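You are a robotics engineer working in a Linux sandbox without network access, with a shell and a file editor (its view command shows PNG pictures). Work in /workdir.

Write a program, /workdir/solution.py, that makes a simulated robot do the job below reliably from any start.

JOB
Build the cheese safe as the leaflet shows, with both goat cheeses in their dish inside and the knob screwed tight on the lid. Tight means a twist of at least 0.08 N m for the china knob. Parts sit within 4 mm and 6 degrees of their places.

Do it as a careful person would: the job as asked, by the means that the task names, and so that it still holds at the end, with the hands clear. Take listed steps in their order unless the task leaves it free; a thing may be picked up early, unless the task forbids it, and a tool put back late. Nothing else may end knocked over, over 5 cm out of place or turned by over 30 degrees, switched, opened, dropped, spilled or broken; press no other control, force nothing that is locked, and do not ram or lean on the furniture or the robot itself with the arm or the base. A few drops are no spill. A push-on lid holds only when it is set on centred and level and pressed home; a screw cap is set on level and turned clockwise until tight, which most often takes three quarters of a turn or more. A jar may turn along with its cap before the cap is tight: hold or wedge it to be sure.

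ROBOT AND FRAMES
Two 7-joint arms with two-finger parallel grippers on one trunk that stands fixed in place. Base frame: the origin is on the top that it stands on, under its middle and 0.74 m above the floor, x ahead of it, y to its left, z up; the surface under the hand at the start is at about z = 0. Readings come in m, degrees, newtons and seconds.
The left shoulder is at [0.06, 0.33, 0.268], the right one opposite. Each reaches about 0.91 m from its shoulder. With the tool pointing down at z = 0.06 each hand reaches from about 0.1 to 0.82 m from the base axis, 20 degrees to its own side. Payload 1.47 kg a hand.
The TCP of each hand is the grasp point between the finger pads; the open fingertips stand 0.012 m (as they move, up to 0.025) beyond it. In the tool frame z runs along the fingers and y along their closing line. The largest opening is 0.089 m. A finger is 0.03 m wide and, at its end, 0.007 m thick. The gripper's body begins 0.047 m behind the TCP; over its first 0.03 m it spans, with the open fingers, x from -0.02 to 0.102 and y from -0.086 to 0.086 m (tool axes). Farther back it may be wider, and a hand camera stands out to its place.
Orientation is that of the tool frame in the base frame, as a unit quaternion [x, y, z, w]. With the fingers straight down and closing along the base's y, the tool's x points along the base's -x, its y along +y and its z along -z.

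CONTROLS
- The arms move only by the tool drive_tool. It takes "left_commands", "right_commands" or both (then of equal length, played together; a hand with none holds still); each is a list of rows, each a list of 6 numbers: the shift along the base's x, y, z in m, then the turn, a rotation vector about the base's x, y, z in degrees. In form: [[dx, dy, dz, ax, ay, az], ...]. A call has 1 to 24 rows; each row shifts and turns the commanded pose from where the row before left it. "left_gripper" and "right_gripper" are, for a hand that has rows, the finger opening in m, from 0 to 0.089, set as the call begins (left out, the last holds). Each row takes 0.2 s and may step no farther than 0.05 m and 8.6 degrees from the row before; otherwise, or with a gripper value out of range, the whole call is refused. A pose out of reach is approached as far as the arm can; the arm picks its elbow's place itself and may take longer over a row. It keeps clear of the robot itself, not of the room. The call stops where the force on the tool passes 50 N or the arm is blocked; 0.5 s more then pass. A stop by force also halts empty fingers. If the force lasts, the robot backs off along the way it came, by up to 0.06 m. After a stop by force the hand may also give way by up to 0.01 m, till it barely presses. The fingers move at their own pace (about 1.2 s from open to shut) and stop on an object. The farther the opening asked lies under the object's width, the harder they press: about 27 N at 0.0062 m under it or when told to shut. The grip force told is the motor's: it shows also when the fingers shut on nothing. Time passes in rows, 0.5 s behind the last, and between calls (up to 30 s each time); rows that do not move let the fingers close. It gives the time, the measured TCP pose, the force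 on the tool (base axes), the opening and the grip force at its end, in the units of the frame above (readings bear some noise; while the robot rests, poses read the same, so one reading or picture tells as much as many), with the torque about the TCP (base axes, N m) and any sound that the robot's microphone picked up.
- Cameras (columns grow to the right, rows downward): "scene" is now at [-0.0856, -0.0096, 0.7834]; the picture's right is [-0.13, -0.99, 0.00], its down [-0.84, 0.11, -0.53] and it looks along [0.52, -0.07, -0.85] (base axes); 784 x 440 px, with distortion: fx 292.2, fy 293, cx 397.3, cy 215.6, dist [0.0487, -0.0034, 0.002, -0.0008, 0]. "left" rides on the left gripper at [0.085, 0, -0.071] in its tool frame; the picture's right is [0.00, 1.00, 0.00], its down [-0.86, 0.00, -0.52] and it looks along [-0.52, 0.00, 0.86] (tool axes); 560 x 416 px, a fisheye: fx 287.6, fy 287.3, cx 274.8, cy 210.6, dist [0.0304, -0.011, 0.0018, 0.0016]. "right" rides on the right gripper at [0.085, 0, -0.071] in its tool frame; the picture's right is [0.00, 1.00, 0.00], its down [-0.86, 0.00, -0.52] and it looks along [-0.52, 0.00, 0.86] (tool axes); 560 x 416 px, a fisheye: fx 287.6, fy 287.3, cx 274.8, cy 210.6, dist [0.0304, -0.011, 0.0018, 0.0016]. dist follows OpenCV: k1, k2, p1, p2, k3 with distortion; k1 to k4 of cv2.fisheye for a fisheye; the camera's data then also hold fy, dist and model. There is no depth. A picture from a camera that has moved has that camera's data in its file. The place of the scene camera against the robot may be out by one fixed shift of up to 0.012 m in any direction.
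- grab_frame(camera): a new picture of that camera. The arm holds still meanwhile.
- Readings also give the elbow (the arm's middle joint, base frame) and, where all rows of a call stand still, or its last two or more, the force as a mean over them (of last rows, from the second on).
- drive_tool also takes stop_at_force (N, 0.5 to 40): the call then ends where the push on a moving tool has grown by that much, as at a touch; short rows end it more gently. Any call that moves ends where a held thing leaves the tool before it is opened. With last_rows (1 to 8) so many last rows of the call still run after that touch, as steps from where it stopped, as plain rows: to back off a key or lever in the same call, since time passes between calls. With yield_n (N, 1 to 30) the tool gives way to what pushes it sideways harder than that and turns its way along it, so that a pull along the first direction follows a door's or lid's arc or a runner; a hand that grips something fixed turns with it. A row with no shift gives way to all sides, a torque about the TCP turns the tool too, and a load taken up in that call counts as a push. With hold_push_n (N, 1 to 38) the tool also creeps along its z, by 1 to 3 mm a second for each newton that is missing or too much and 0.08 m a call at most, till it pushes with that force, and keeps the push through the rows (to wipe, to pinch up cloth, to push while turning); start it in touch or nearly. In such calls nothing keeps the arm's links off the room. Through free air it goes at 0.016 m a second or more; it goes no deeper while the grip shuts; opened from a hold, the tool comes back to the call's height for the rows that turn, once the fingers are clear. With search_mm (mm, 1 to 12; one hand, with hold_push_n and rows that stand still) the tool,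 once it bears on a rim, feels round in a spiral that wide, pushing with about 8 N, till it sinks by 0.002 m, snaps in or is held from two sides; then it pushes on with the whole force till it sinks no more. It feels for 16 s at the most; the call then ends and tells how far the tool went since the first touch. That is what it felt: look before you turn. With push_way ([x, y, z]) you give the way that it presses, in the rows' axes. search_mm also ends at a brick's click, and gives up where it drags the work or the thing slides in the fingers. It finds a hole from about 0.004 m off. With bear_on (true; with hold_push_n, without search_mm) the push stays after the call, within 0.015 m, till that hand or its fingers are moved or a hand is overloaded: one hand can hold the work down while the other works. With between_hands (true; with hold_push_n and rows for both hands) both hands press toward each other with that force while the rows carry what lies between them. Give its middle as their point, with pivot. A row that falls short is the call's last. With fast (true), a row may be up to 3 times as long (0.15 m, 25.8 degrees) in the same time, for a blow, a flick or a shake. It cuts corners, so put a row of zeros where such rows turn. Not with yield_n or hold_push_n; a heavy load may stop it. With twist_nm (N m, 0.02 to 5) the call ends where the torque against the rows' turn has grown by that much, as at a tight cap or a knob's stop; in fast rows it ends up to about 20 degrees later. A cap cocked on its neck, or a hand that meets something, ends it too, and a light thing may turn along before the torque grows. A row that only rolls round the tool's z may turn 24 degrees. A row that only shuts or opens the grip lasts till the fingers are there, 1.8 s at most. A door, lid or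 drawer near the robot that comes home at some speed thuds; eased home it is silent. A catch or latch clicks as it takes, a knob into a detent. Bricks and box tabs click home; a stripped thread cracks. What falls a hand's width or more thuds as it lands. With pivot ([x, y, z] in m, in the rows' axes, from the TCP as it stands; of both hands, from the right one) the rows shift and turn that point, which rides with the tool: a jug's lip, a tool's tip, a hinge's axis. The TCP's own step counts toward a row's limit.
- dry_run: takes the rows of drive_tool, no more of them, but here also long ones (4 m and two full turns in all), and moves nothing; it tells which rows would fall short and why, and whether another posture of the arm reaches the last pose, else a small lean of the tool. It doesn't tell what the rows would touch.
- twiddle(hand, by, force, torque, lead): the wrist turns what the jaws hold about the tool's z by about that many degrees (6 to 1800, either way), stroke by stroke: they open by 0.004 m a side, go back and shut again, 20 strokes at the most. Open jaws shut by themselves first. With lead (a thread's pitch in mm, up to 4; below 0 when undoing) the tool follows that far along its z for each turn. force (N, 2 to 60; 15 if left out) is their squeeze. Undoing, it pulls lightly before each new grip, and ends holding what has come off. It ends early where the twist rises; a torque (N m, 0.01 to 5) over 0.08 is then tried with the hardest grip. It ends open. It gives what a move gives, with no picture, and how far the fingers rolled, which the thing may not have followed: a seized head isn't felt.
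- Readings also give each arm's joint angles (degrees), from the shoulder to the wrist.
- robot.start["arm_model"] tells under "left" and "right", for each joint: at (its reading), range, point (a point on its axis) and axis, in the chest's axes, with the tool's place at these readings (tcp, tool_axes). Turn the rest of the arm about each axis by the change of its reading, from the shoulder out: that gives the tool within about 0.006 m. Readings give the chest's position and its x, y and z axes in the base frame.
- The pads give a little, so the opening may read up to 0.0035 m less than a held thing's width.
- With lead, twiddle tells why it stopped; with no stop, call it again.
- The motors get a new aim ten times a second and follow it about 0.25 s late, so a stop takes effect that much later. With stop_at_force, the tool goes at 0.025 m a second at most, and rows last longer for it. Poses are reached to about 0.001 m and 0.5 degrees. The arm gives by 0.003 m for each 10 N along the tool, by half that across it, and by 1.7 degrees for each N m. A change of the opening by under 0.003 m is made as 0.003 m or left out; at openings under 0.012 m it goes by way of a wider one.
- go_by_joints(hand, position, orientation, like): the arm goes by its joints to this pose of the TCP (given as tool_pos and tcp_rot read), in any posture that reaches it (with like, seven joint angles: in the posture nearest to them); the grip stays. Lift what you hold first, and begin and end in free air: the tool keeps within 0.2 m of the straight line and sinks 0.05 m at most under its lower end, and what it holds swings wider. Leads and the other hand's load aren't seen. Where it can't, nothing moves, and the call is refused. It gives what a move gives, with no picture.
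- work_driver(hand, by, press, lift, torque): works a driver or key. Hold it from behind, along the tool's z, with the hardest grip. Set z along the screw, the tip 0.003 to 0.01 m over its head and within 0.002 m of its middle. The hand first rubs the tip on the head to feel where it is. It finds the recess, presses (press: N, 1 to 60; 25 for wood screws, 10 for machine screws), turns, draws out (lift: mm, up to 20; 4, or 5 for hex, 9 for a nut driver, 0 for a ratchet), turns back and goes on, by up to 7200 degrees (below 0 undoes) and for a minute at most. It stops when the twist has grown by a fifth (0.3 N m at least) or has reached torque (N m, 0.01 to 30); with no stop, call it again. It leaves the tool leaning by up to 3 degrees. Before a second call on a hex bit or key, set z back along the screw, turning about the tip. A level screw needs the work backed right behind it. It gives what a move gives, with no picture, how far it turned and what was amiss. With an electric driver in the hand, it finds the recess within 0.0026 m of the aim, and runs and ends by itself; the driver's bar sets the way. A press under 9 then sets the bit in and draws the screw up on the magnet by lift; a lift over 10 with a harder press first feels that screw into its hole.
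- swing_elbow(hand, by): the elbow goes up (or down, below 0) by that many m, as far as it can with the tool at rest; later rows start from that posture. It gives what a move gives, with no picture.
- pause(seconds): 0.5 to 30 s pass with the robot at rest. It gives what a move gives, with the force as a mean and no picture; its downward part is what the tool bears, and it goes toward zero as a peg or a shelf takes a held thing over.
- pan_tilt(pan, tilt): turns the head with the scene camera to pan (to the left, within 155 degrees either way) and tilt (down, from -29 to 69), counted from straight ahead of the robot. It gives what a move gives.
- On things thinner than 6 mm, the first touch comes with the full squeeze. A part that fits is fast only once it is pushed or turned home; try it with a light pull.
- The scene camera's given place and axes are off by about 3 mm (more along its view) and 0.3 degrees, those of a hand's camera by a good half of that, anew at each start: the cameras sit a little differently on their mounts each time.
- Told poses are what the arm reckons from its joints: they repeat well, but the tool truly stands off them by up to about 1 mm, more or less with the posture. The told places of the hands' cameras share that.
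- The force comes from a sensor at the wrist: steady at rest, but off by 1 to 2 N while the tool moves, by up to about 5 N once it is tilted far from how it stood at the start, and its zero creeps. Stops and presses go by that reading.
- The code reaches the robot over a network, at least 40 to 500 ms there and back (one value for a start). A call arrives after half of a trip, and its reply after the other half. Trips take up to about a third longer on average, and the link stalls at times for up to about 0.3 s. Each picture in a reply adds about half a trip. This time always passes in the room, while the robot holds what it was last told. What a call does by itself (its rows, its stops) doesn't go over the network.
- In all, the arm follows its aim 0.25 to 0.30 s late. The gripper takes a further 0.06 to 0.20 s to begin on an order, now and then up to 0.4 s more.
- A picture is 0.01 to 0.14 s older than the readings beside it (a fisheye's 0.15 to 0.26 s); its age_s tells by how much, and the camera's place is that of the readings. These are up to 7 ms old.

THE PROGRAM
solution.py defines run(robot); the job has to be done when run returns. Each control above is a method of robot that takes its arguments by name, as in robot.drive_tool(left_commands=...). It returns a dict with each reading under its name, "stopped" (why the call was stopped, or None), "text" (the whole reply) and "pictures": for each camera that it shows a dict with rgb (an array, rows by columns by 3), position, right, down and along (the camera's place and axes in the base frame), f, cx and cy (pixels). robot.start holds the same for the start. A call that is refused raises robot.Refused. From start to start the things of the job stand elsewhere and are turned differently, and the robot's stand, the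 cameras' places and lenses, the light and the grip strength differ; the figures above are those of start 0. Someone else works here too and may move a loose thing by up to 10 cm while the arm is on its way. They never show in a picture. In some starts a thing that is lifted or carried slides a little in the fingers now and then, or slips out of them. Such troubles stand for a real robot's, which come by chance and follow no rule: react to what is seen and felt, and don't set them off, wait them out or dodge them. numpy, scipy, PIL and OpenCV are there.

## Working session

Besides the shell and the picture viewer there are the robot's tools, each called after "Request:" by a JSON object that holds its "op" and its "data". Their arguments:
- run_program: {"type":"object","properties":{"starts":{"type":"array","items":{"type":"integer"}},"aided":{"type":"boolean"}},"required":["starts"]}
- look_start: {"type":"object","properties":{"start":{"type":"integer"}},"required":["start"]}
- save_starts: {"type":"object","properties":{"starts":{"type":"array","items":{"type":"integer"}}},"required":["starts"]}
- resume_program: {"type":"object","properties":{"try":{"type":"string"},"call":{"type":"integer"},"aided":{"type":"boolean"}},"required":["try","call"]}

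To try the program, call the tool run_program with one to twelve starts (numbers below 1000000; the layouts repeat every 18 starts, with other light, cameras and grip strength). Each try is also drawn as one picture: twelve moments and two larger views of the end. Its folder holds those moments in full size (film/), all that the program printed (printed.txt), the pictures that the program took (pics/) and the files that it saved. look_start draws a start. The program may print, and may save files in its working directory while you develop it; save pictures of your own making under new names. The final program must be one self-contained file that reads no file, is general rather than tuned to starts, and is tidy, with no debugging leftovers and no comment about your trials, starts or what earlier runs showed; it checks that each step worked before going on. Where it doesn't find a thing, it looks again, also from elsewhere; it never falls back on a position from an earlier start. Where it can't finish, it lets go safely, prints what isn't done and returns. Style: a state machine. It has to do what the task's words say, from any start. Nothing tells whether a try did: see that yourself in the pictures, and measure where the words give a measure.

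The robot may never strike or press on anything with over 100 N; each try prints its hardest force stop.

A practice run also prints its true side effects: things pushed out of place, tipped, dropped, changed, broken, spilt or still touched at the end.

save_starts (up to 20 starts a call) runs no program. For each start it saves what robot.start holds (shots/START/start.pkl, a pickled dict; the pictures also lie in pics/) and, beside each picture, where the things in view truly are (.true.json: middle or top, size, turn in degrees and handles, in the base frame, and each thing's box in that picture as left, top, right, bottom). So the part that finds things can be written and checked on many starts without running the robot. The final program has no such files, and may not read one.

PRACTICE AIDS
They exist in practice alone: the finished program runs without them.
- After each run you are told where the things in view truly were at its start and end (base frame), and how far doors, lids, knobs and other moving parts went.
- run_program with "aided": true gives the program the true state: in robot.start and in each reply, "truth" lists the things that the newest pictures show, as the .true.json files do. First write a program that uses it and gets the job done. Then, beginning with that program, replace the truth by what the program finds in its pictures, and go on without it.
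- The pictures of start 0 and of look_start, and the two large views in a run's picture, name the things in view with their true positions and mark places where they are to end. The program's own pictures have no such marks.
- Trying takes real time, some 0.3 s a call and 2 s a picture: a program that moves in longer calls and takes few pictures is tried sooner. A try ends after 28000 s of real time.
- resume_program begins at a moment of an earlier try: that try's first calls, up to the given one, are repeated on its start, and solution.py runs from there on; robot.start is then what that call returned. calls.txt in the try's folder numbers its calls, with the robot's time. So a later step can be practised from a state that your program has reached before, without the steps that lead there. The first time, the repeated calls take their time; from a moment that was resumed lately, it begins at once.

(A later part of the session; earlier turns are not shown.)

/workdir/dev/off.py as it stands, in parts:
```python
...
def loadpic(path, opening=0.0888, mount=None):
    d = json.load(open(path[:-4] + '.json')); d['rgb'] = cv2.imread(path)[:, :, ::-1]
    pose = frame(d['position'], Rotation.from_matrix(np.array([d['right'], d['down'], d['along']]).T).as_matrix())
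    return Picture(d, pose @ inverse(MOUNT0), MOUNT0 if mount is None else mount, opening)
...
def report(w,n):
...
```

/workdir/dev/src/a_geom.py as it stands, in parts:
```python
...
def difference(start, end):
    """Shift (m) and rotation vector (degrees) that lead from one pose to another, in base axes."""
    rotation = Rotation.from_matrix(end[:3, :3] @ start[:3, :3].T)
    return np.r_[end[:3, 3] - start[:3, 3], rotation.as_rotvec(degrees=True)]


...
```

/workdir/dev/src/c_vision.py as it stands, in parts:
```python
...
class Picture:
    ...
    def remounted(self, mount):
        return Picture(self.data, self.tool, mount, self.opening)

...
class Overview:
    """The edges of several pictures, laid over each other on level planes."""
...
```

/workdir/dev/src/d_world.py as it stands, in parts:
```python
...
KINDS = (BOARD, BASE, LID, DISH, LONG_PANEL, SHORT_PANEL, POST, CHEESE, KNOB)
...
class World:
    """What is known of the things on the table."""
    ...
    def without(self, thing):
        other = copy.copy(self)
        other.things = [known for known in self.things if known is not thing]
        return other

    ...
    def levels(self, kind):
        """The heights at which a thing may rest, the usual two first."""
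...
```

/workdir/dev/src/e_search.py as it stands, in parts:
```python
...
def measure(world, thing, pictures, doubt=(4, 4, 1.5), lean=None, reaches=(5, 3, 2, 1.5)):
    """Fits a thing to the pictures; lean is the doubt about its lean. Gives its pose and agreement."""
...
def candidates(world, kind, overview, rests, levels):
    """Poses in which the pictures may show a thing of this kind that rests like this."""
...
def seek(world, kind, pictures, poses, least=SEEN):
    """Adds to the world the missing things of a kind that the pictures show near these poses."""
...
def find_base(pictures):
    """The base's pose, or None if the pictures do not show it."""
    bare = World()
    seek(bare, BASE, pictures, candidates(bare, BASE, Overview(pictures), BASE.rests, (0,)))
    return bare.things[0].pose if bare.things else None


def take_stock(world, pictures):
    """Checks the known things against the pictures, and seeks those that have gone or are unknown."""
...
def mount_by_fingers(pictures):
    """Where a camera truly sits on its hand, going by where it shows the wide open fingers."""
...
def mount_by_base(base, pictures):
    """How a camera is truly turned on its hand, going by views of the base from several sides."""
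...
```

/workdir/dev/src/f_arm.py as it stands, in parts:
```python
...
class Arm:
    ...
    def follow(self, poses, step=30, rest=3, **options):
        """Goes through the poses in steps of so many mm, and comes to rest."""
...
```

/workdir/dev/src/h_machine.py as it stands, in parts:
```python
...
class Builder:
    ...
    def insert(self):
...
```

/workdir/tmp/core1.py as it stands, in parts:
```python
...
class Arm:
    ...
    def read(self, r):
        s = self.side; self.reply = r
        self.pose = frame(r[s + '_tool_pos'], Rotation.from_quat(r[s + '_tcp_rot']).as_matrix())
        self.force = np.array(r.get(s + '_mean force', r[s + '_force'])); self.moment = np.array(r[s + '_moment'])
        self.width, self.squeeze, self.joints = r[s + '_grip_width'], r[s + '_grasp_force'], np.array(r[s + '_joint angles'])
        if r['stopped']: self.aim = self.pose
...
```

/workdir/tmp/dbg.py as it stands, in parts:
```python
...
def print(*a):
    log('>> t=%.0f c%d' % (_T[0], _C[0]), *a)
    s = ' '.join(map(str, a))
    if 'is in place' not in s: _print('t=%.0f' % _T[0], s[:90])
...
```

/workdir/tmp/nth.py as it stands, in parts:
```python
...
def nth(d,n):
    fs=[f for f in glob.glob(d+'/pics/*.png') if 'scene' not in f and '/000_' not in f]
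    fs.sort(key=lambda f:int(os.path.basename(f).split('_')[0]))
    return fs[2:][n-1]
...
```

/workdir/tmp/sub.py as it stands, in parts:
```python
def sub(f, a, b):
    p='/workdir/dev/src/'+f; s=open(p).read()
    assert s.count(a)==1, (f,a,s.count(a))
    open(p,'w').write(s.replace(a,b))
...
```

```bash
cd /workdir; cat dev/src/h_machine.py
```

```text
# ---------------------------------------------------------------- the state machine

class State(Enum):
    SURVEY = auto()         # look over the table and find all things
    CHOOSE = auto()         # pick the next part, the hand and the grip
    APPROACH = auto()       # bring the open fingers round the part
    GRASP = auto()          # shut them and lift it
    CARRY = auto()          # take it over its goal
    ALIGN = auto()          # see how part and goal lie to each other
    INSERT = auto()         # feel it into its place
    SCREW = auto()          # turn the knob tight
    RELEASE = auto()        # let go and see that it sits right
    RECOVER = auto()        # after trouble: get the hand free
    FINISH = auto()         # hands clear, and report


# Where each hand's camera surveys the table from: x, y and the tool's yaw.
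VIEWPOINTS = {"right": ((0.32, -0.46, 170), (0.38, -0.40, 140), (0.33, -0.28, 180), (0.40, -0.20, 215),
                        (0.33, -0.08, 190), (0.26, -0.02, 235)),
              "left": ((0.33, 0.36, 180), (0.33, 0.28, 235), (0.33, 0.17, 180), (0.40, 0.08, 140),
                       (0.28, -0.05, 165), (0.26, -0.16, 130))}


@dataclass
class Stage:
    """A stretch of the way down into a place. Heights are in mm over the goal."""
    top: float
    bottom: float
    passed: float           # under this height it is through
    force: float            # the push at which it gives up, in N
    lean: np.ndarray = field(default_factory=lambda: np.eye(4))
    hinge: float = None     # where along a panel (mm) it is already caught in a groove


def stages(world, job):
    """A panel goes in aslant, one end after the other; other parts go straight."""
    kind, depth = job.thing.kind, job.depth
    if depth < 15:
        return [Stage(depth + 3, -6, 2.5 if depth else np.inf, 1.5)]
    seat = Stage(3, -6, 6, 4)
    if depth < 50:
        return [Stage(depth + 3, depth - 7, depth - 5, 3 if kind is POST else 1.1), seat]
    end = kind.shape.hull[:, 0].max() / MM
    mouth = inverse(job.goal) @ kind.likeness(world.pose_of(job.place, depth), job.goal)
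    seen, meant = world.posts_at(job.place, depth)
    spread = (abs(seen[1] - seen[0]) - abs(meant[1] - meant[0])) / MM - 2.5 * (job.rounds % 2)
    first, second = (mouth @ shift(x * MM) @ turn(y=np.degrees(5 / end))
                     for x in (min(spread / 2 - 1.7, 0), max(1.5 - spread / 2, 0)))
    return [Stage(depth + 8, depth, depth + 1.2, 1.1, first),
            Stage(depth - 1, depth - 10, depth - 8.8, 1.1, second, end), seat]


def search_offsets(job, stage):
    """Where to try, beside the aim: a spiral, or for a panel to and fro across its grooves."""
    kind = job.thing.kind
    if kind not in PANELS:
        spacing = (0.55 + 0.2 * job.rounds) * kind.play * MM
        return [turn(z=angle) @ shift(spacing * np.sqrt(count)) @ turn(z=-angle)
                for count, angle in enumerate(137.5 * np.arange(9) + 60 * job.rounds)]
    across = (-1) ** job.rounds * (0.7 + 0.15 * job.rounds) * np.array([0, 1, -1, 2, -2, 3, -3])
    if stage.hinge is None:
        return [shift(y=y * MM) for y in across]
    hinge = shift(stage.hinge * MM)
    return [hinge @ turn(z=np.degrees(y / 2 / stage.hinge)) @ inverse(hinge) for y in across]


class Builder:
    MOST_TROUBLES, MOST_JOBS, MOST_ROUNDS = 15, 45, 4

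    def __init__(self, robot):
        self.arms = [Arm(robot, side) for side in ("right", "left")]
        self.world, self.job = World(), None
        self.holding = self.tight = False
        self.troubles = self.jobs_begun = 0

    def run(self):
        state = State.SURVEY
        while state is not None:
            try:
                state = getattr(self, state.name.lower())()
            except Trouble as trouble:
                print(f"{state.name}: {trouble}")
                self.troubles += 1
                state = State.RECOVER if self.troubles < self.MOST_TROUBLES + 5 else State.FINISH

    # -- states

    def survey(self):
        world, pictures, self.job = self.world, [], None
        elsewhere = shift(0.015 * (self.troubles % 3), 0.02 * ((self.troubles + 1) % 3 - 1), 0.44)
        for arm in sorted(self.arms, key=lambda arm: arm.parked):
            own = [self.view(arm, elsewhere @ shift(x, y) @ turn(z=yaw) @ DOWN @ turn(y=25) @ shift(-0.085, 0, 0.071))
                   for x, y, yaw in VIEWPOINTS[arm.side]]
            pictures += own if arm.calibrated else self.calibrate(arm, own)
        take_stock(world, pictures)
        if not world.all(BASE) or not world.keep_out:
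            raise Trouble(f"the {world.missing()[0].name} is not in sight")
        for place in PLACES:
            for thing in world.all(place.kind):
                if thing.place is None:
                    world.assign(thing)
        return State.CHOOSE

    def choose(self):
        world, places = self.world, self.world.open_places()
        self.jobs_begun += 1
        if self.jobs_begun > self.MOST_JOBS or self.troubles > self.MOST_TROUBLES or (self.tight and not places):
            return State.FINISH
        if not places:
            knob = world.all(KNOB)[0]
            self.job = self.plan([knob], [(knob.place, pose) for pose in KNOB.turns(knob.pose)])
        else:
            kind = PLACES[places[0]].kind
            things = [thing for thing in world.all(kind) if thing.place is None]
            if not things:
                raise Trouble(f"a {kind.name} is not in sight")
            places = world.open_places(kind)
            misfits = [thing for thing, place in product(things, places)
                       if gap(thing.boxes(), Thing(kind, world.pose_of(place)).boxes()) < 0]
            things = misfits[:1] or things
            goals = [(place, pose) for place in places for pose in kind.turns(world.pose_of(place))]
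            self.job = self.plan(things, goals) or self.plan_regrip(things)
        if self.job is None:
            raise Trouble("neither hand can get at the next part")
        return State.APPROACH

    def approach(self):
        job, arm, thing = self.job, self.job.arm, self.job.thing
        if thing.kind is LID:       # once it is in the hand it hides its place
            self.see_goal(self.view(arm, self.tool_at(110)))
        planned = thing.pose
        self.go(arm, self.over_thing(50), job.opening)
        self.see_part(arm.look(), STILL_THERE)
        if not near(thing.pose, planned, 15, 15):
            return State.CHOOSE
        arm.prepare(thing.pose @ job.grip)
        for room, least in ((6, STILL_THERE), (None, GONE)):
            if arm.steer(self.over_thing(room), step=4, guard=5):
                raise Trouble(f"the hand touched something on its way to the {thing.kind.name}")
            self.see_part(arm.look(), least)
        arm.follow([thing.pose @ job.grip], rest=2)
        return State.GRASP

    def grasp(self):
        job, arm, kind = self.job, self.job.arm, self.job.thing.kind
        arm.grip(kind.closing)
        for extra in (0.6, 1.2):
            if kind is CHEESE and arm.squeeze < 2.5:
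                arm.grip(job.opening)
                arm.grip(kind.closing - extra)
        if not self.holds():
            raise Trouble(f"the fingers did not shut on the {kind.name}")
        if job.thing.place is not None:
            return State.SCREW
        self.holding, job.origin = True, job.thing.pose
        arm.follow([cleared(arm.aim, job.boxes(), self.obstacles(job.thing) + HOLDERS)], step=10)
        self.see_load(arm.look())
        return State.CARRY

    def carry(self):
        job, arm = self.job, self.job.arm
        self.travel(arm, self.tool_at(job.depth + 25), job.boxes(), self.obstacles(job.thing), step=25)
        self.see_load(arm.look())
        arm.prepare(self.tool_at(0))
        return State.ALIGN

    def align(self):
        job, arm = self.job, self.job.arm
        aside = shift(y=25 * MM * (job.depth > 50))     # a panel right over its place hides the far post
        if arm.steer(self.tool_at(job.depth + 20, aside), step=4, guard=4):
            raise Trouble(f"the {job.thing.kind.name} touched something on its way")
        picture = arm.look()
        self.see_load(picture)
        self.see_goal(picture)
        return State.INSERT

    def insert(self):
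        job, arm, kind = self.job, self.job.arm, self.job.thing.kind
        free, found, way = arm.lift, np.eye(4), stages(self.world, job)
        arm.follow([self.tool_at(job.depth + 15, way[0].lean)], step=8, rest=0)
        for stage in way:
            found = self.peck(stage, found, free)
            if found is None:
                break
        else:
            return State.SCREW if kind is KNOB and job.place is not None else State.RELEASE
        arm.follow([shift(z=(job.depth + 20 - self.height()) * MM) @ arm.aim], step=10)
        job.rounds += 1
        if job.rounds >= self.MOST_ROUNDS:
            raise Trouble(f"the {kind.name} does not go into its place")
        return State.ALIGN

    def screw(self):
        arm, self.holding = self.job.arm, False
        for turns in range(2, 14, 2):
            self.tight = "twist" in (arm.twiddle(by=720, force=15, torque=0.12, lead=1)["stopped"] or "")
            if self.tight:
                break
            arm.steer(self.tool_at(-min(turns, THREAD / MM)))
        return State.RELEASE

    def release(self):
        job, arm, thing = self.job, self.job.arm, self.job.thing
        arm.grip(job.opening)
        self.holding, thing.pose, thing.place = False, job.goal, job.place
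        self.withdraw(arm)
        picture = arm.look()
        self.see_goal(picture)
        if thing.kind is KNOB and job.place is not None:
            self.see_knob_home(picture)
        elif self.see(thing, picture, STILL_THERE):
            self.world.assign(thing)
        else:
            thing.place = None
            raise Trouble(f"the {thing.kind.name} is not seen where it was put")
        if thing.place != job.place:
            raise Trouble(f"the {thing.kind.name} does not sit in its place")
        print(f"The {thing.kind.name} is {'set down' if job.place is None else 'in place'}.")
        return State.CHOOSE

    def recover(self):
        job = self.job
        if self.holding and self.holds() and job.origin is not None:
            upright = tilt(job.origin) < 1 and job.origin[2, 3] > 5 * MM
            job.depth = upright * (11 if job.thing.kind is POST else 20 if job.thing.kind in PANELS else 0)
            job.goal, job.origin, job.place, job.rounds = job.origin, None, None, 0
            return State.CARRY
        if self.holding:
            self.let_go()
        if job and not job.arm.parked:
            job.arm.grip(max(job.opening, job.arm.width / MM))
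            self.withdraw(job.arm)
        return State.SURVEY if self.troubles <= self.MOST_TROUBLES else State.FINISH

    def finish(self):
        for arm in self.arms:
            try:
                if self.holding and arm is self.job.arm:
                    self.let_go()
                self.park(arm)
            except Trouble as trouble:
                print(f"FINISH: {trouble}")
        undone = [PLACES[place].kind.name + " not in place" for place in self.world.open_places()]
        undone += [] if self.tight else ["knob not screwed tight"]
        print("Not done: " + ", ".join(undone) if undone else "The cheese safe is built.")

    # -- choosing

    def plan(self, things, goals):
        """The easiest job that an arm can do, tried out without moving."""
        arms = list(self.arms)
        while arms:
            first = next(jobs(self.world, arms, things, goals), None)
            if first is None:
                return None
            arm, beyond = first[1].arm, set()
            arms.remove(arm)
            self.use(arm)
            for pose, job in jobs(self.world, [arm], things, goals):
                pick, put = pose @ job.grip, job.goal @ job.grip
                if len(beyond) > 15:
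                    break
                if beyond & {landmark(pick), landmark(put)}:
                    continue
                there = route(arm, arm.aim, pick, hand_boxes(job.opening * MM), self.obstacles())
                back = route(arm, pick, put, job.boxes(), self.obstacles(job.thing))
                if not arm.reaches(thinned(there) + [pick]):
                    beyond.add(landmark(pick))
                elif not arm.reaches(thinned(there) + [pick] + thinned(back) + [put]):
                    beyond.add(landmark(put))
                else:
                    job.thing.pose = pose
                    return job
        return None

    def plan_regrip(self, things):
        """A job that sets a thing down where it can be gripped better: standing if possible, else lying."""
        for thing, rest in product(things, (STANDING, turn(y=90))):
            rest = shift(z=-Thing(thing.kind, rest).heights().min()) @ rest
            goals = [(None, shift(x, y) @ turn(z=yaw) @ rest @ turn(z=roll))
                     for x, y in free_spots(self.world, thing, self.arms) for yaw in range(0, 360, 30)
                     for roll in (range(0, 360, thing.kind.ways) if tilt(rest) > 1 else (0,))]
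            job = self.plan([thing], goals)
            if job:
                return job
        return None

    # -- looking

    def calibrate(self, arm, pictures):
        """Works out how the camera truly sits on the hand; gives the pictures anew, corrected for that."""
        arm.mount = mount_by_fingers(pictures)
        pictures = [picture.remounted(arm.mount) for picture in pictures]
        base = find_base(pictures)
        if base is not None:
            radius, bearing = arm.polar(base @ DOWN)[:2]
            close = [self.view(arm, arm.unpolar(radius, bearing, 0.2, yaw)) for yaw in (180, 290, 70)]
            arm.mount, arm.calibrated = mount_by_base(base, pictures + close), True
        return [picture.remounted(arm.mount) for picture in pictures]

    def see(self, thing, picture, least):
        """Measures a thing close up; False if it is in view but agrees with the picture by less than least."""
        pose, score = measure(self.world, thing, [picture], (3, 3, 0.3), reaches=(8, 5, 3, 2, 1.5))
        if score is not None and score >= STILL_THERE:
            self.world.move(thing, pose)
        return score is None or score >= least

    def see_part(self, picture, least):
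        """Measures the part that is to be taken; if it is not there, it has to be sought anew."""
        thing = self.job.thing
        if not self.see(thing, picture, least):
            self.world.forget(thing)
            raise Trouble(f"the {thing.kind.name} is not where it was")

    def see_knob_home(self, picture):
        """Checks that the knob has gone down its thread; a twist alone could be a knob that is askew."""
        knob = self.job.thing
        top, knob.pose = self.job.goal, shift(z=-THREAD / 2) @ self.job.goal
        knob.pose = measure(self.world, knob, [picture], (0.2, 0.2, 4), reaches=(8, 5, 3, 2, 1.5))[0]
        self.tight &= top[2, 3] - knob.pose[2, 3] > THREAD / 2
        if not self.tight:
            raise Trouble("the knob is not screwed home")

    def see_goal(self, picture):
        """Measures the things that make up the goal, and moves the goal along with them."""
        job, world = self.job, self.world
        if job.place is not None:
            before, supports = world.pose_of(job.place), world.supports(job.place)
            for thing in world.all(BASE) * (job.thing.kind in PANELS) + supports:
                if not self.see(thing, picture, GONE) and supports == world.all(BASE):
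                    raise Trouble("the base is not where it was")
            job.goal = world.pose_of(job.place) @ inverse(before) @ job.goal

    def see_load(self, picture):
        """Measures how the part sits in the fingers; it may have slid or turned in them."""
        job, kind, shape = self.job, self.job.thing.kind, self.job.thing.kind.shape
        if not self.holds():
            raise Trouble(f"the {kind.name} is no longer in the fingers")
        known = picture.tool @ inverse(job.grip)
        if kind in PANELS:
            pose = fit_edge_on(shape, known, picture)
            if near(pose, known, 2.5, 1.2):
                pose = moved(known, difference(known, pose) / 2)
            pose = fit(shape, pose, [picture], (0, 0.5, 0, 0.2, 0, 0.2), about=picture.tool, reaches=(4, 2.5, 1.5))
        else:
            pose = fit_held(shape, known, picture, 3 if kind is LID else 0.2)
        job.thing.pose, job.grip = pose, inverse(pose) @ picture.tool

    def holds(self):
        arm = self.job.arm
        return arm.squeeze > 1.5 and -4 < arm.width / MM - self.job.thing.kind.width < 2

    def over_thing(self, room):
        """The tool's pose with the fingertips so many mm over the part; for None, round it."""
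        job = self.job
        tool = job.thing.pose @ job.grip
        tips = corners(placed(tool, finger_boxes(job.thing.kind.width * MM)))[:, 2].min()
        return tool if room is None else shift(z=job.thing.heights().max() + room * MM - tips) @ tool

    def tool_at(self, height, offset=np.eye(4)):
        """The tool's pose with the load so many mm over its goal."""
        return shift(z=height * MM) @ self.job.goal @ offset @ self.job.grip

    def height(self):
        """How many mm the load is over its goal."""
        job = self.job
        return ((job.arm.pose @ inverse(job.grip))[2, 3] - job.goal[2, 3]) / MM

    # -- moves that several states use

    def peck(self, stage, start, free):
        """Tries spots round a start till the load gets through a stage, and gives that spot."""
        arm, top = self.job.arm, stage.top
        for offset in search_offsets(self.job, stage):
            spot = start @ offset
            if arm.steer(self.tool_at(top, spot @ stage.lean), step=3, rest=2, guard=max(4, 2 * stage.force)):
                return spot if self.height() < stage.passed else None
            arm.feel(self.height() - stage.bottom, min(arm.lift, free + 0.7) + stage.force)
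            if self.height() < stage.passed:
                return spot
            top = self.height() + 2.5
            arm.follow([shift(z=3 * MM) @ arm.aim], rest=0)
        return None

    def let_go(self):
        """Lowers what the hand still holds till it rests on something; where it then lies has to be seen."""
        job, self.holding = self.job, False
        self.world.forget(job.thing)
        if self.holds():
            job.arm.follow([shift(z=-0.2) @ job.arm.aim], step=3, guard=4)
            job.arm.grip(job.opening)

    def withdraw(self, arm):
        """Lifts the empty hand clear; where it cannot go straight up, it goes aslant."""
        rise = cleared(arm.aim, hand_boxes(arm.width), self.obstacles())[2, 3] - arm.aim[2, 3] + 20 * MM
        ways = [shift(x * rise, y * rise, rise) @ arm.aim for x, y in ((0, 0), (0.4, 0), (0.2, 0.4), (0.2, -0.4))]
        arm.follow([next((way for way in ways if arm.reaches([way])), ways[0])], step=10)

    def obstacles(self, *without):
        return self.world.boxes(*without) + self.world.keep_out

    def use(self, arm):
        """Gets the other arm out of this one's way."""
        for other in self.arms:
            if other is not arm:
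                self.park(other)

    def travel(self, arm, end, boxes, obstacles, **options):
        """Goes over all obstacles to above a pose; an arm that is in its own way first unwinds, high up."""
        for _ in range(2):
            path = route(arm, arm.aim, end, boxes, obstacles)
            with suppress(OutOfReach):
                if arm.reaches(thinned(path)):
                    return arm.follow(path, **options)
            radius, bearing, height, *attitude = arm.polar(arm.aim)
            arm.unwind(arm.unpolar(np.clip(radius, 0.33, 0.45), bearing, max(height, 0.33), *attitude))
        return arm.follow(route(arm, arm.aim, end, boxes, obstacles), **options)

    def go(self, arm, end, opening):
        """Takes the empty hand over all obstacles to a pose in free air."""
        self.travel(arm, end, hand_boxes(max(arm.width, opening * MM)), self.obstacles(), opening=opening, rest=0)
        arm.follow([end])

    def park(self, arm):
        if not arm.parked:
            if 0.25 < arm.aim[2, 3] < 0.34:
                arm.follow([shift(z=0.34 - arm.aim[2, 3]) @ arm.aim], rest=0)
            self.go(arm, arm.unpolar(0.42, 68 * arm.outward, 0.35), WIDE_OPEN)
            arm.unwind(arm.aim)
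            arm.parked = True

    def view(self, arm, pose):
        self.use(arm)
        self.go(arm, pose, WIDE_OPEN)
        return arm.look()


def run(robot):
    Builder(robot).run()
```

```bash
cd /workdir; cat tmp/dbg.py tmp/t5.py dev/off.py dev/offplan.py tmp/sub.py dev/build.sh; ls runs
```

```text
# ---- development logging
import functools
np.set_printoptions(suppress=True, linewidth=200, precision=1)
_T = [0]; _N = [0]; _C = [0]; _B = [None]
_F = open('log.txt', 'w')
_print = print
def log(*a): _print(*a, file=_F, flush=True)
def print(*a):
    log('>> t=%.0f c%d' % (_T[0], _C[0]), *a)
    s = ' '.join(map(str, a))
    if 'is in place' not in s: _print('t=%.0f' % _T[0], s[:90])
def _wrap(cls, name, after):
    f = getattr(cls, name)
    @functools.wraps(f)
    def g(self, *a, **k):
        r = f(self, *a, **k); after(self, r, *a, **k); return r
    setattr(cls, name, g)
def _mm(d): return np.r_[d[:3] * 1000, d[3:]]
_S = np.array([1000, 1, 1000, 1, 1, 1])
def _call(self, r, control, **k):
    _T[0] = r['time']; self.force = np.array(r[self.side + '_force']); self.joints = r[self.side + '_joint angles']
    snd = [l[:200] for l in r['text'].split('\n') if 'heard' in l or 'out of reach' in l]
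    if r['stopped'] or snd: log('   !', r['time'], (r['stopped'] or '')[:75], snd, self.pose[:3, 3] * 1000)
    if 'lead' in k: log('   twiddle', [l for l in r['text'].split('\n') if not l.startswith(('left_', 'right_', 'chest', 'head'))], self.pose[:3, 3] * 1000)
_wrap(Arm, 'call', _call)
import pickle
_STATES = {}
def _look(self, r):
    _N[0] += 1; b = _B[0]
    if b: _STATES[_N[0]] = (self.side, self.mount, self.width, [(t.kind.name, t.pose, t.place) for t in b.world.things], b.job and (b.job.thing.kind.name, b.job.thing.pose, b.job.grip, b.job.goal))
_wrap(Arm, 'look', _look)
def _grip(self, r, opening):
    if self.squeeze > 0.5 or opening < 50 and opening not in (24, 38, 48): log('   grip %.1f -> w %.1f F %.1f' % (opening, self.width * 1000, self.squeeze))
_wrap(Arm, 'grip', _grip)
_measure = measure; _M = [None]
def measure(*a, **k):
    _M[0] = _measure(*a, **k); return _M[0]
def _see(self, thing, picture, least, _f=Builder.see):
    before = thing.pose; r = _f(self, thing, picture, least); p = _M[0][0]
    log('   see %s #%d %.2f' % (thing.kind.name, _N[0], -1 if _M[0][1] is None else _M[0][1]), _mm(difference(before, p)), 'tilt %.1f' % tilt(p))
    return r
Builder.see = _see
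def _load(self, picture, _f=Builder.see_load):
    g = self.job.grip; _f(self, picture); j = self.job
    log('   load #%d %.2f' % (_N[0], agreement(j.thing.kind.shape, j.thing.pose, [picture.in_hand()], picture.pads, [UP]) or -1), _mm(difference(inverse(g), inverse(j.grip))), 'w %.1f F %.1f' % (j.arm.width * 1000, j.arm.squeeze))
Builder.see_load = _load
def _feel(self, r, distance, limit):
    b = _B[0]; j = b.job; d = _mm(difference(np.eye(4), inverse(j.goal) @ self.pose @ inverse(j.grip)))
    log('   feel r%d' % j.rounds, 'touch' if self.lift > limit else 'free', d, 'tool', self.pose[:3, :2].T @ j.goal[:3, :3] @ d[:3], 'F', self.force, 'lim %.1f' % limit, 't', _T[0])
_wrap(Arm, 'feel', _feel)
def _choose(self, r):
    j = self.job
    if r is State.APPROACH:
        log('JOB t=%.0f c%d' % (_T[0], _C[0]), j.arm.side, j.thing.kind.name, j.thing.middle() * 1000, 'tilt %.0f' % tilt(j.thing.pose), '-> place', j.place, j.goal[:3, 3] * 1000, 'pick', j.arm.polar(j.thing.pose @ j.grip) * _S, 'put', j.arm.polar(j.goal @ j.grip) * _S)
_wrap(Builder, 'choose', _choose)
def _survey(self, r):
    log('SURVEY t=%.0f c%d #%d' % (_T[0], _C[0], _N[0]), '; '.join('%s %s t%d s%d' % (t.kind.name[:5], (t.middle() * 1000).round().astype(int), tilt(t.pose), 100 * getattr(t, 'score', 0)) for t in self.world.things if t.place is None), 'placed', sorted(t.place for t in self.world.things if t.place is not None), [k.name for k in self.world.missing()])
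    import pickle; pickle.dump(({a.side: a.mount for a in self.arms}, [(t.kind.name, t.pose, t.place) for t in self.world.things]), open('world%d.pkl' % _N[0], 'wb'))
_wrap(Builder, 'survey', _survey)
def _home(self, picture, _f=Builder.see_knob_home):
    try: _f(self, picture)
    finally:
        w = self.world; log('   knob sunk %.1f' % ((self.job.goal[2, 3] - self.job.thing.pose[2, 3]) * 1000), 'lid vs base', _mm(difference(LID.likeness(w.all(BASE)[0].pose @ PLACES[11].pose, w.at(11).pose), w.at(11).pose)))
Builder.see_knob_home = _home
def _stages(world, job, _f=stages):
    r = _f(world, job)
    if len(r) == 3: log('   stages', _mm(difference(np.eye(4), r[0].lean)), _mm(difference(np.eye(4), r[1].lean)))
    return r
stages = _stages
def _reaches(self, r, poses):
    if not r: log('   unreachable', self.side, len(poses), self.polar(poses[-1]) * _S, _LAST[0][22:120])
_wrap(Arm, 'reaches', _reaches)
def _cal(self, r, arm, pictures): log('CAL', arm.side, arm.calibrated, _mm(difference(arm.told_mount, arm.mount)), difference(arm.told_mount, arm.mount)[3:].round(2).tolist())
_wrap(Builder, 'calibrate', _cal)
def _unwind(self, r, pose):
    if pose[2, 3] < 0.349 or pose[2, 3] > 0.351: log('   unwind', self.side, self.polar(pose) * _S)
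_wrap(Arm, 'unwind', _unwind)
_settle = settle
def settle(w, t, p): t.score = _settle(w, t, p); return t.score
_LAST = ['']
class _Robot:
    def __init__(self, robot): self._r = robot; self.Refused = robot.Refused; self.start = robot.start
    def __getattr__(self, name):
        def f(**k):
            _C[0] += 1
            if _T[0] > 3600: raise SystemExit
            try: r = getattr(self._r, name)(**k)
            except self.Refused as e: _LAST[0] = 'refused %s' % e; raise
            _LAST[0] = r['text']; return r
        return f
def run(robot):
    _B[0] = Builder(_Robot(robot))
    try: _B[0].run()
    except SystemExit: print('TIME CAP')
    finally: pickle.dump(_STATES, open('states.pkl', 'wb'))
exec(open('dev/off.py').read()); sys.path.insert(0,'tmp'); from nth import nth
def first_survey(d):
    n=int(d.split('start')[1]); pics=[]; w=World(); info=''
    for k0 in (1,7):
        own=[loadpic(nth(d,k)) for k in range(k0,k0+6)]; m=mount_by_fingers(own[:3]); own=[p.remounted(m) for p in own]
        if not w.things: seek(w,BASE,Overview(own[:3]),BASE.rests,(0,))
        m2=mount_by_base(w.things[0],own); pics+=[p.remounted(m2) for p in own[:3]]
        info+=' %s %s'%(((m2@inverse(m))[:3,3]*1000).round(1),difference(m,m2)[3:])
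    return n,pics,info
_settle=settle
def settle(w,t,p): t.score=_settle(w,t,p); return t.score
if __name__=='__main__':
  part=int(sys.argv[1]); ds=sorted(glob.glob('runs/024_*')+glob.glob('runs/025_*')+glob.glob('runs/018_*'))
  for d in ds[part::2]:
    t=time.time(); n,pics,info=first_survey(d); w=World(); take_stock(w,pics); first=report(w,n)
    again=min((measure(w,th,pics,(4,4,0))[1] or 1,th.kind.name[:5]) for th in w.things)
    false=[]
    if len(sys.argv)>2:
      ov=Overview(pics); SEEN0=SEEN; SEEN=0.01
      for k in KINDS[2:]:
        w2=World(); w2.things=list(w.things); k.count+=1; seek(w2,k,ov,k.rests if k.period else k.rests[:1],w.levels(k)); k.count-=1
        false.append(int(100*w2.things[-1].score) if len(w2.things)>len(w.things) else 0)
      SEEN=SEEN0
    print(n,first,'| again %.2f %s'%again,'false',false,'%.0fs'%(time.time()-t),info,flush=True)
# offline helpers: exec'd after the src modules
import glob, json, time, os, sys, pickle
for f in sorted(glob.glob('/workdir/dev/src/*.py')): exec(compile(open(f).read(), f, 'exec'))
np.set_printoptions(suppress=True, linewidth=200, precision=2)
MOUNT0 = frame((0.085, 0, -0.0702), Rotation.from_matrix(np.array([[0, 1, 0], [-.856, 0, -.517], [-.517, 0, .856]]).T).as_matrix())
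def loadpic(path, opening=0.0888, mount=None):
    d = json.load(open(path[:-4] + '.json')); d['rgb'] = cv2.imread(path)[:, :, ::-1]
    pose = frame(d['position'], Rotation.from_matrix(np.array([d['right'], d['down'], d['along']]).T).as_matrix())
    return Picture(d, pose @ inverse(MOUNT0), MOUNT0 if mount is None else mount, opening)
def surveys():
    for d in sorted(glob.glob('/workdir/runs/010_*') + glob.glob('/workdir/runs/015_*')):
        n = int(d.split('start')[1]); files = [f for f in sorted(glob.glob(d + '/pics/*.png')) if 'scene' not in f and '/000_' not in f]
        yield n, files
def truth(n):
    out = {}
    for f in glob.glob('/workdir/shots/%d/pics/*.true.json' % (n % 18)):
        for t in json.load(open(f))['things']:
            if 'centre' in t: out[(t['name'], tuple(t['centre']))] = t
    return list(out.values())
def overlay(pic, items, k=2, blinds=(), mask=True):
    im = np.clip(pic.rgb[:, :, ::-1], 0, 255).astype(np.uint8)
    if mask: im = np.where(pic.clear[..., None] > 0, im, im // 2 + np.uint8([60, 0, 60]))
    im = cv2.resize(im, None, fx=k, fy=k, interpolation=cv2.INTER_CUBIC)
    for shape, pose in items:
        p, t = pic.edges(shape, pose, blinds)
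        for q in pic.project(apply(pose, p)): cv2.circle(im, tuple(np.round(((q + .5) * k - .5) * 16).astype(int)), 12, (0, 255, 0), -1, cv2.LINE_AA, 4)
    return im
NAMES={'goat cheese':CHEESE,'china knob':KNOB,'cheese safe base':BASE,'cheese safe lid':LID,'blue stoneware dish':DISH,'grooved post':POST,'long gauze panel':LONG_PANEL,'short gauze panel':SHORT_PANEL}
def report(w,n):
    T=truth(n); out=[]
    for k in KINDS:
        s=k.name[:5]+':'
        if len(w.all(k))<k.count: s+=' MISSING'
        for th in w.all(k):
            ts=[t for t in T if NAMES.get(t['name']) is k]
            s+=' %d'%(getattr(th,'score',0)*100)
            if ts:
                t=min(ts,key=lambda t:np.linalg.norm(th.middle()-t['centre'])); e=np.linalg.norm(th.middle()-t['centre'])*1000
                dy=(heading(th.pose)-t['yaw']+k.period/2)%k.period-k.period/2 if k.period else 0
                if e>2.5: s+='(e%d)'%e
                if abs(dy)>3: s+='(y%d)'%dy
                if t['tilt'] or tilt(th.pose)>1: s+='(t%d/%d)'%(tilt(th.pose),t['tilt'])
        out.append(s)
    return ' '.join(out)
class FakeArm:
    mount=MOUNT0
def replay(d):
    """first survey of a run: returns world with the base, and the 6 calibrated survey pictures"""
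    files=[f for f in sorted(glob.glob(d+'/pics/*.png')) if 'scene' not in f and '/000_' not in f][2:]
    pics=[loadpic(f) for f in files[:12]]; w=World(); arms={}
    for side,ps in (('right',pics[:6]),('left',pics[6:])):
        take_stock(w,ps[:3],(BASE,)); arms[side]=FakeArm(); calibrate(arms[side],w,ps)
    return w,pics[:3]+pics[6:9],pics,arms
exec(open('dev/off.py').read())
# offline planning over the true layouts
def world_of(n):
    w=World()
    for t in truth(n):
        k=NAMES.get(t['name']) or (BOARD if 'board' in t['name'] else None)
        if k is None: continue
        R=turn(z=t['yaw']+(90 if k is BOARD else 0))
        if t['tilt']: R=turn(z={1:176,5:-91,8:-88,13:179,10:0}.get(n%18, -90 if t['tilt']>90 else 177))@turn(y=t['tilt'])
        c=np.array(t['centre']); 
        if k is BOARD: c[2]=.005
        if any(np.linalg.norm(o.middle()-c)<.01 for o in w.all(k)): continue
        w.things.append(Thing(k,frame(c-Thing(k,R).middle())@R))
    if len(w.all(BOARD))<2:
        L=w.all(LID)[0].pose
        if not any(b.pose[1,3]<0 for b in w.all(BOARD)): w.things.append(Thing(BOARD,shift(L[0,3]-.078,L[1,3])))
    w.fence(); return w
class OffArm(Arm):
    def __init__(s,side): s.side=side; s.shoulder=SHOULDERS[side]; s.outward=np.sign(s.shoulder[1]); s.aim=s.unpolar(.42,68*s.outward,.35); s.parked=True; s.beyond=[]
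    def reaches(s,p): return True
for n in list(range(18))[int(sys.argv[1])::2]:
    b=Builder.__new__(Builder); b.arms=[OffArm('right'),OffArm('left')]; b.world=world_of(n); b.tight=False; b.jobs_begun=0; out=[]; t0=time.time()
    while b.world.open_places():
        try: b.choose()
        except Trouble as e: out.append('FAIL %s'%e); break
        j=b.job; a=j.arm.polar(j.thing.pose@j.grip); c=j.arm.polar(j.goal@j.grip)
        la,lc=np.hypot(*a[4:]),np.hypot(*c[4:])
        out.append(j.thing.kind.name[0].upper()+j.arm.side[0]+('(%d,%d,y%d)'%(la,lc,a[3]) if la+lc>1 else '')+('*' if j.place is None else ''))
        j.thing.pose=j.goal; b.world.assign(j.thing)
        if len(out)>18: break
    print(n,' '.join(out),'%.0fs'%(time.time()-t0),flush=True)
def sub(f, a, b):
    p='/workdir/dev/src/'+f; s=open(p).read()
    assert s.count(a)==1, (f,a,s.count(a))
    open(p,'w').write(s.replace(a,b))
def between(f, a, b, new):
    p='/workdir/dev/src/'+f; s=open(p).read()
    i=s.index(a); j=s.index(b,i) if b else len(s)
    open(p,'w').write(s[:i]+new+s[j:])
#!/bin/bash
# build.sh [extra files] : concatenates dev/src/*.py (+ extras) into solution.py
cd /workdir; cat dev/src/*.py "$@" > solution.py; python -m py_compile solution.py && wc -l solution.py
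002_start1
003_start1
004_start1
005_start4
006_start2
007_start2
008_start2
009_start0
010_start19
010_start20
010_start21
010_start22
010_start23
010_start24
011_start0
012_start0
013_start3
014_start3
015_start25
015_start26
015_start27
015_start28
015_start29
015_start30
015_start31
015_start32
015_start33
015_start34
015_start35
015_start36
016_start0
017_start12
017_start3
018_start11
018_start16
019_start0
020_start0
021_start0
022_start16
023_start16
024_start38
024_start39
024_start47
024_start54
025_start55
025_start56
025_start57
025_start58
025_start59
025_start60
```

```bash
cd /workdir; cat tmp/nth.py; cat > tmp/t5.py <<'EOF'
exec(open('dev/off.py').read()); sys.path.insert(0,'tmp'); from nth import nth
def first_survey(d):
    n=int(d.split('start')[1]); pics=[]; info=''; old=int(d.split('/')[-1][:3])<=25; far=3 if old else 6
    for k0 in (1,far+4):
        own=[loadpic(nth(d,k)) for k in range(k0,k0+far+3)]; m=mount_by_fingers(own[:far]); own=[p.remounted(m) for p in own]
        base=find_base(own[:far])
        m2=m if base is None else mount_by_base(base,own); pics+=[p.remounted(m2) for p in own[:far]]
        info+=' %s %s'%(base is not None,difference(m,m2)[3:])
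    return n,pics,info
_settle=settle
def settle(w,t,p): t.score=_settle(w,t,p); return t.score
if __name__=='__main__':
  part=int(sys.argv[1]); ds=sorted(sum((glob.glob('runs/%s_*'%r) for r in sys.argv[2].split(',')),[]))
  for d in ds[part::2]:
    t=time.time(); n,pics,info=first_survey(d); w=World(); take_stock(w,pics); first=report(w,n)
    again=min((measure(w,th,pics,(4,4,0))[1] or 1,th.kind.name[:5]) for th in w.things)
    false=[]
    if len(sys.argv)>3:
      ov=Overview(pics)
      for k in KINDS[2:]:
        w2=w.without(None); k.count+=1; seek(w2,k,pics,candidates(w2,k,ov,k.rests if k.period else k.rests[:1],w.levels(k)),0.01); k.count-=1
        false.append(int(100*w2.things[-1].score) if len(w2.things)>len(w.things) else 0)
    print(n,first,'| again %.2f %s'%again,'false',false,'%.0fs'%(time.time()-t),info,flush=True)
EOF
(OMP_NUM_THREADS=1 timeout 560 python tmp/t5.py 0 024,025,018 > tmp/o0.txt 2>&1 &  OMP_NUM_THREADS=1 timeout 560 python tmp/t5.py 1 024,025,018 > tmp/o1.txt 2>&1; wait); cat tmp/o0.txt tmp/o1.txt
```

```text
import glob,sys,os
def nth(d,n):
    fs=[f for f in glob.glob(d+'/pics/*.png') if 'scene' not in f and '/000_' not in f]
    fs.sort(key=lambda f:int(os.path.basename(f).split('_')[0]))
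    return fs[2:][n-1]
if __name__=='__main__': print(' '.join(nth(sys.argv[1],int(n)) for n in sys.argv[2:]))
11 board: 55 41 base: 64 lid: 68 dish: 71 long : 56 52 short: 56 55 post: 64 63 61 60 chees: 86 83 knob: 80 | again 0.53 long  false [] 26s  True [-0.19 -0.15 -0.07] True [-0.09 -0.07 -0.01]
38 board: 46 46 base: 66 lid: 61 dish: 63 long : 50 48 short: 53 50 post: 56 56 54 48 chees: 73 72 knob: 81 | again 0.44 board false [] 28s  True [-0.08 -0.2  -0.03] True [-0.15  0.16 -0.03]
47 board: 64 42 base: 56 lid: 54 dish: 62 long : 52 49 short: 55(e2)(t2/0) 47 post: 60 56 56 56 chees: 74 73 knob: 74 | again 0.47 short false [] 24s  True [ 0.07 -0.13 -0.19] True [0.07 0.04 0.17]
55 board: 55 53 base: 67 lid: 71 dish: 70 long : 51 51(e2) short: 45 44 post: 62 62(e3)(y4) 51(y3) 50 chees: 89(t18/18) 88 knob: 72 | again 0.43 short false [] 22s  True [-0.11 -0.05  0.06] True [-0.29  0.14 -0.44]
57 board: 74 62 base: 74 lid: 68 dish: 66 long : 60 57 short: 57 50 post: 71 69 64 62 chees: 81(t3/0) 77 knob: 71 | again 0.50 short false [] 26s  True [-0.15  0.12  0.06] True [ 0.06 -0.01 -0.09]
59 board: 64 54 base: 50 lid: 63 dish: 71 long : 51 48 short: 52(e10)(t3/0) 47 post: 65 62 61 58 chees: 81 76(e2)(t26/26) knob: 78 | again 0.47 short false [] 24s  True [ 0.01 -0.26 -0.13] True [ 0.    0.04 -0.15]
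16 board: 64 55 base: 60 lid: 73 dish: 68 long : 57 55 short: 56 53 post: 66 66 65 63 chees: 80 76 knob: 75 | again 0.54 short false [] 23s  True [-0.08  0.05  0.02] True [-0.21 -0.06  0.12]
39 board: 63 58 base: 72 lid: 75(t1/0) dish: 61 long : 55 53 short: 51 47 post: 68 60 60 59 chees: 67 66 knob: 63 | again 0.47 short false [] 26s  True [ 0.07 -0.11  0.05] True [ 0.06  0.2  -0.19]
54 board: 63 57 base: 57 lid: 68 dish: 72 long : 59 56 short: 58 52 post: 64 62 62 61 chees: 86 86 knob: 85 | again 0.51 short false [] 27s  True [ 0.13 -0.2   0.05] True [ 0.04 -0.02  0.28]
56 board: 60 51 base: 52 lid: 54(e2) dish: 43 long : 54 52 short: 53(e3)(t3/0) 52 post: 60 55 53 53 chees: 61 60 knob: 53 | again 0.44 dish false [] 27s  True [-0.18  0.04  0.11] True [ 0.21 -0.12 -0.01]
58 board: 61 40 base: 67 lid: 51 dish: 61(e2) long : 58 52 short: 56 53 post: 65 63 62 38(e25)(y87) chees: 78 77 knob: 81 | again 0.37 post false [] 30s  True [-0.19 -0.19 -0.03] True [ 0.17 -0.07  0.11]
60 board: 68 49 base: 55 lid: 74 dish: 66 long : 58 57 short: 51 50 post: 64 61 58 56 chees: 78(t3/0) 66 knob: 79 | again 0.50 short false [] 22s  True [-0.2   0.12  0.09] True [-0.15  0.06 -0.21]
```

```bash
cd /workdir; sed -i 's/b.jobs_begun=0;/b.jobs_begun=b.troubles=0;/' dev/offplan.py; (OMP_NUM_THREADS=1 timeout 560 python dev/offplan.py 0 > tmp/o0.txt 2>&1 &  OMP_NUM_THREADS=1 timeout 560 python dev/offplan.py 1 > tmp/o1.txt 2>&1; wait); cat tmp/o0.txt tmp/o1.txt
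```

```text
0 Dr Cr Cr Pl Pr Pl Pr Ll Ll Sr Sr Lr Kl 22s
2 Dr Cr Cr(14,14,y193) Pl Pl Pl Pl Ll Ll Sl Sl Lr Kl 22s
4 Dl Cr(14,14,y183) Cr(29,29,y181) Pl Pr Pl(14,14,y220) Pl(14,14,y197) Ll Ll Sl Sl Lr Kl 19s
6 Dr Cr Cr(14,14,y165) Pl Pl Pr Pl(14,14,y284) Ll Ll Sr Sl Lr Kl 20s
8 Dr Cr(25,0,y167) Cr(29,29,y184) Pl Pl Pl Pl Ll Ll Sl Sl Lr Kl 20s
10 Dr Cr Cr Pl Pl Pr Pl(14,14,y281) Ll Ll Sr Sl Lr Kl(59,29,y190)* Kr* Kl(59,29,y130)* Kr 91s
12 Dr Cr(23,44,y190) Cr(47,29,y116) Pl Pl Pl(14,14,y200) Pl(14,14,y181) Ll Ll Sl Sl Lr Kr(29,29,y151)* Kr 22s
14 Dr Cr Cr(29,29,y166) Pl Pl(14,14,y180) Pl(14,14,y160) Pl(14,14,y199) Ll Ll Sl Sl Lr Kr 21s
16 Dr Cr Cr Pl Pl Pr Pl(14,14,y193) Ll Ll Sl Sr Lr Kl 20s
1 Dr Cr Cr(26,44,y202) Pl Pl Pl(14,14,y199) Pl(14,14,y180) Ll Ll Sl Sl Lr Kl 19s
3 Dr Cr Cr(29,29,y307) Pl Pl Pl Pl Ll Ll Sl Sl Lr Kr 23s
5 Dr Cr Cr(25,0,y192) Pl Pl Pl Pl Ll Ll Sl Sl Lr Kl 21s
7 Dr Cr Cr(29,29,y183) Pl Pl(14,14,y176) Pr Pl(14,14,y16) Ll Ll Sl Sl Lr Kr(29,29,y166)* Kr 25s
9 Dl Cr Cr(14,14,y169) Pr Pr Pl(14,14,y131) Pl(14,14,y197) Ll Ll Sl Sl Lr Kr(29,29,y232)* Kr 24s
11 Dr Cr Cr(14,14,y193) Pl Pl Pl Pl Ll Ll Sl Sl Lr Kl 22s
13 Dr Cr Cr(15,29,y183) Pl Pl Pl Pl Ll Ll Sl Sl Lr Kr 20s
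15 Dr Cr Cr(14,14,y182) Pl Pl Pl(14,14,y200) Pl(14,14,y180) Ll Ll Sl Sl Lr Kr(29,29,y168)* Kr 27s
17 Dr Cr Cr(14,14,y192) Pl Pr Pr Pl Ll Ll Sl Sr Lr Kl 21s
```

```bash
cd /workdir; python - <<'EOF'
import sys; sys.path.insert(0,'tmp')
from sub import *
sub('h_machine.py','''        arm.follow([end])

    def park''','''        arm.follow([end], opening=opening)

    def park''')
EOF
dev/build.sh tmp/dbg.py
```

```text
1682 solution.py
```

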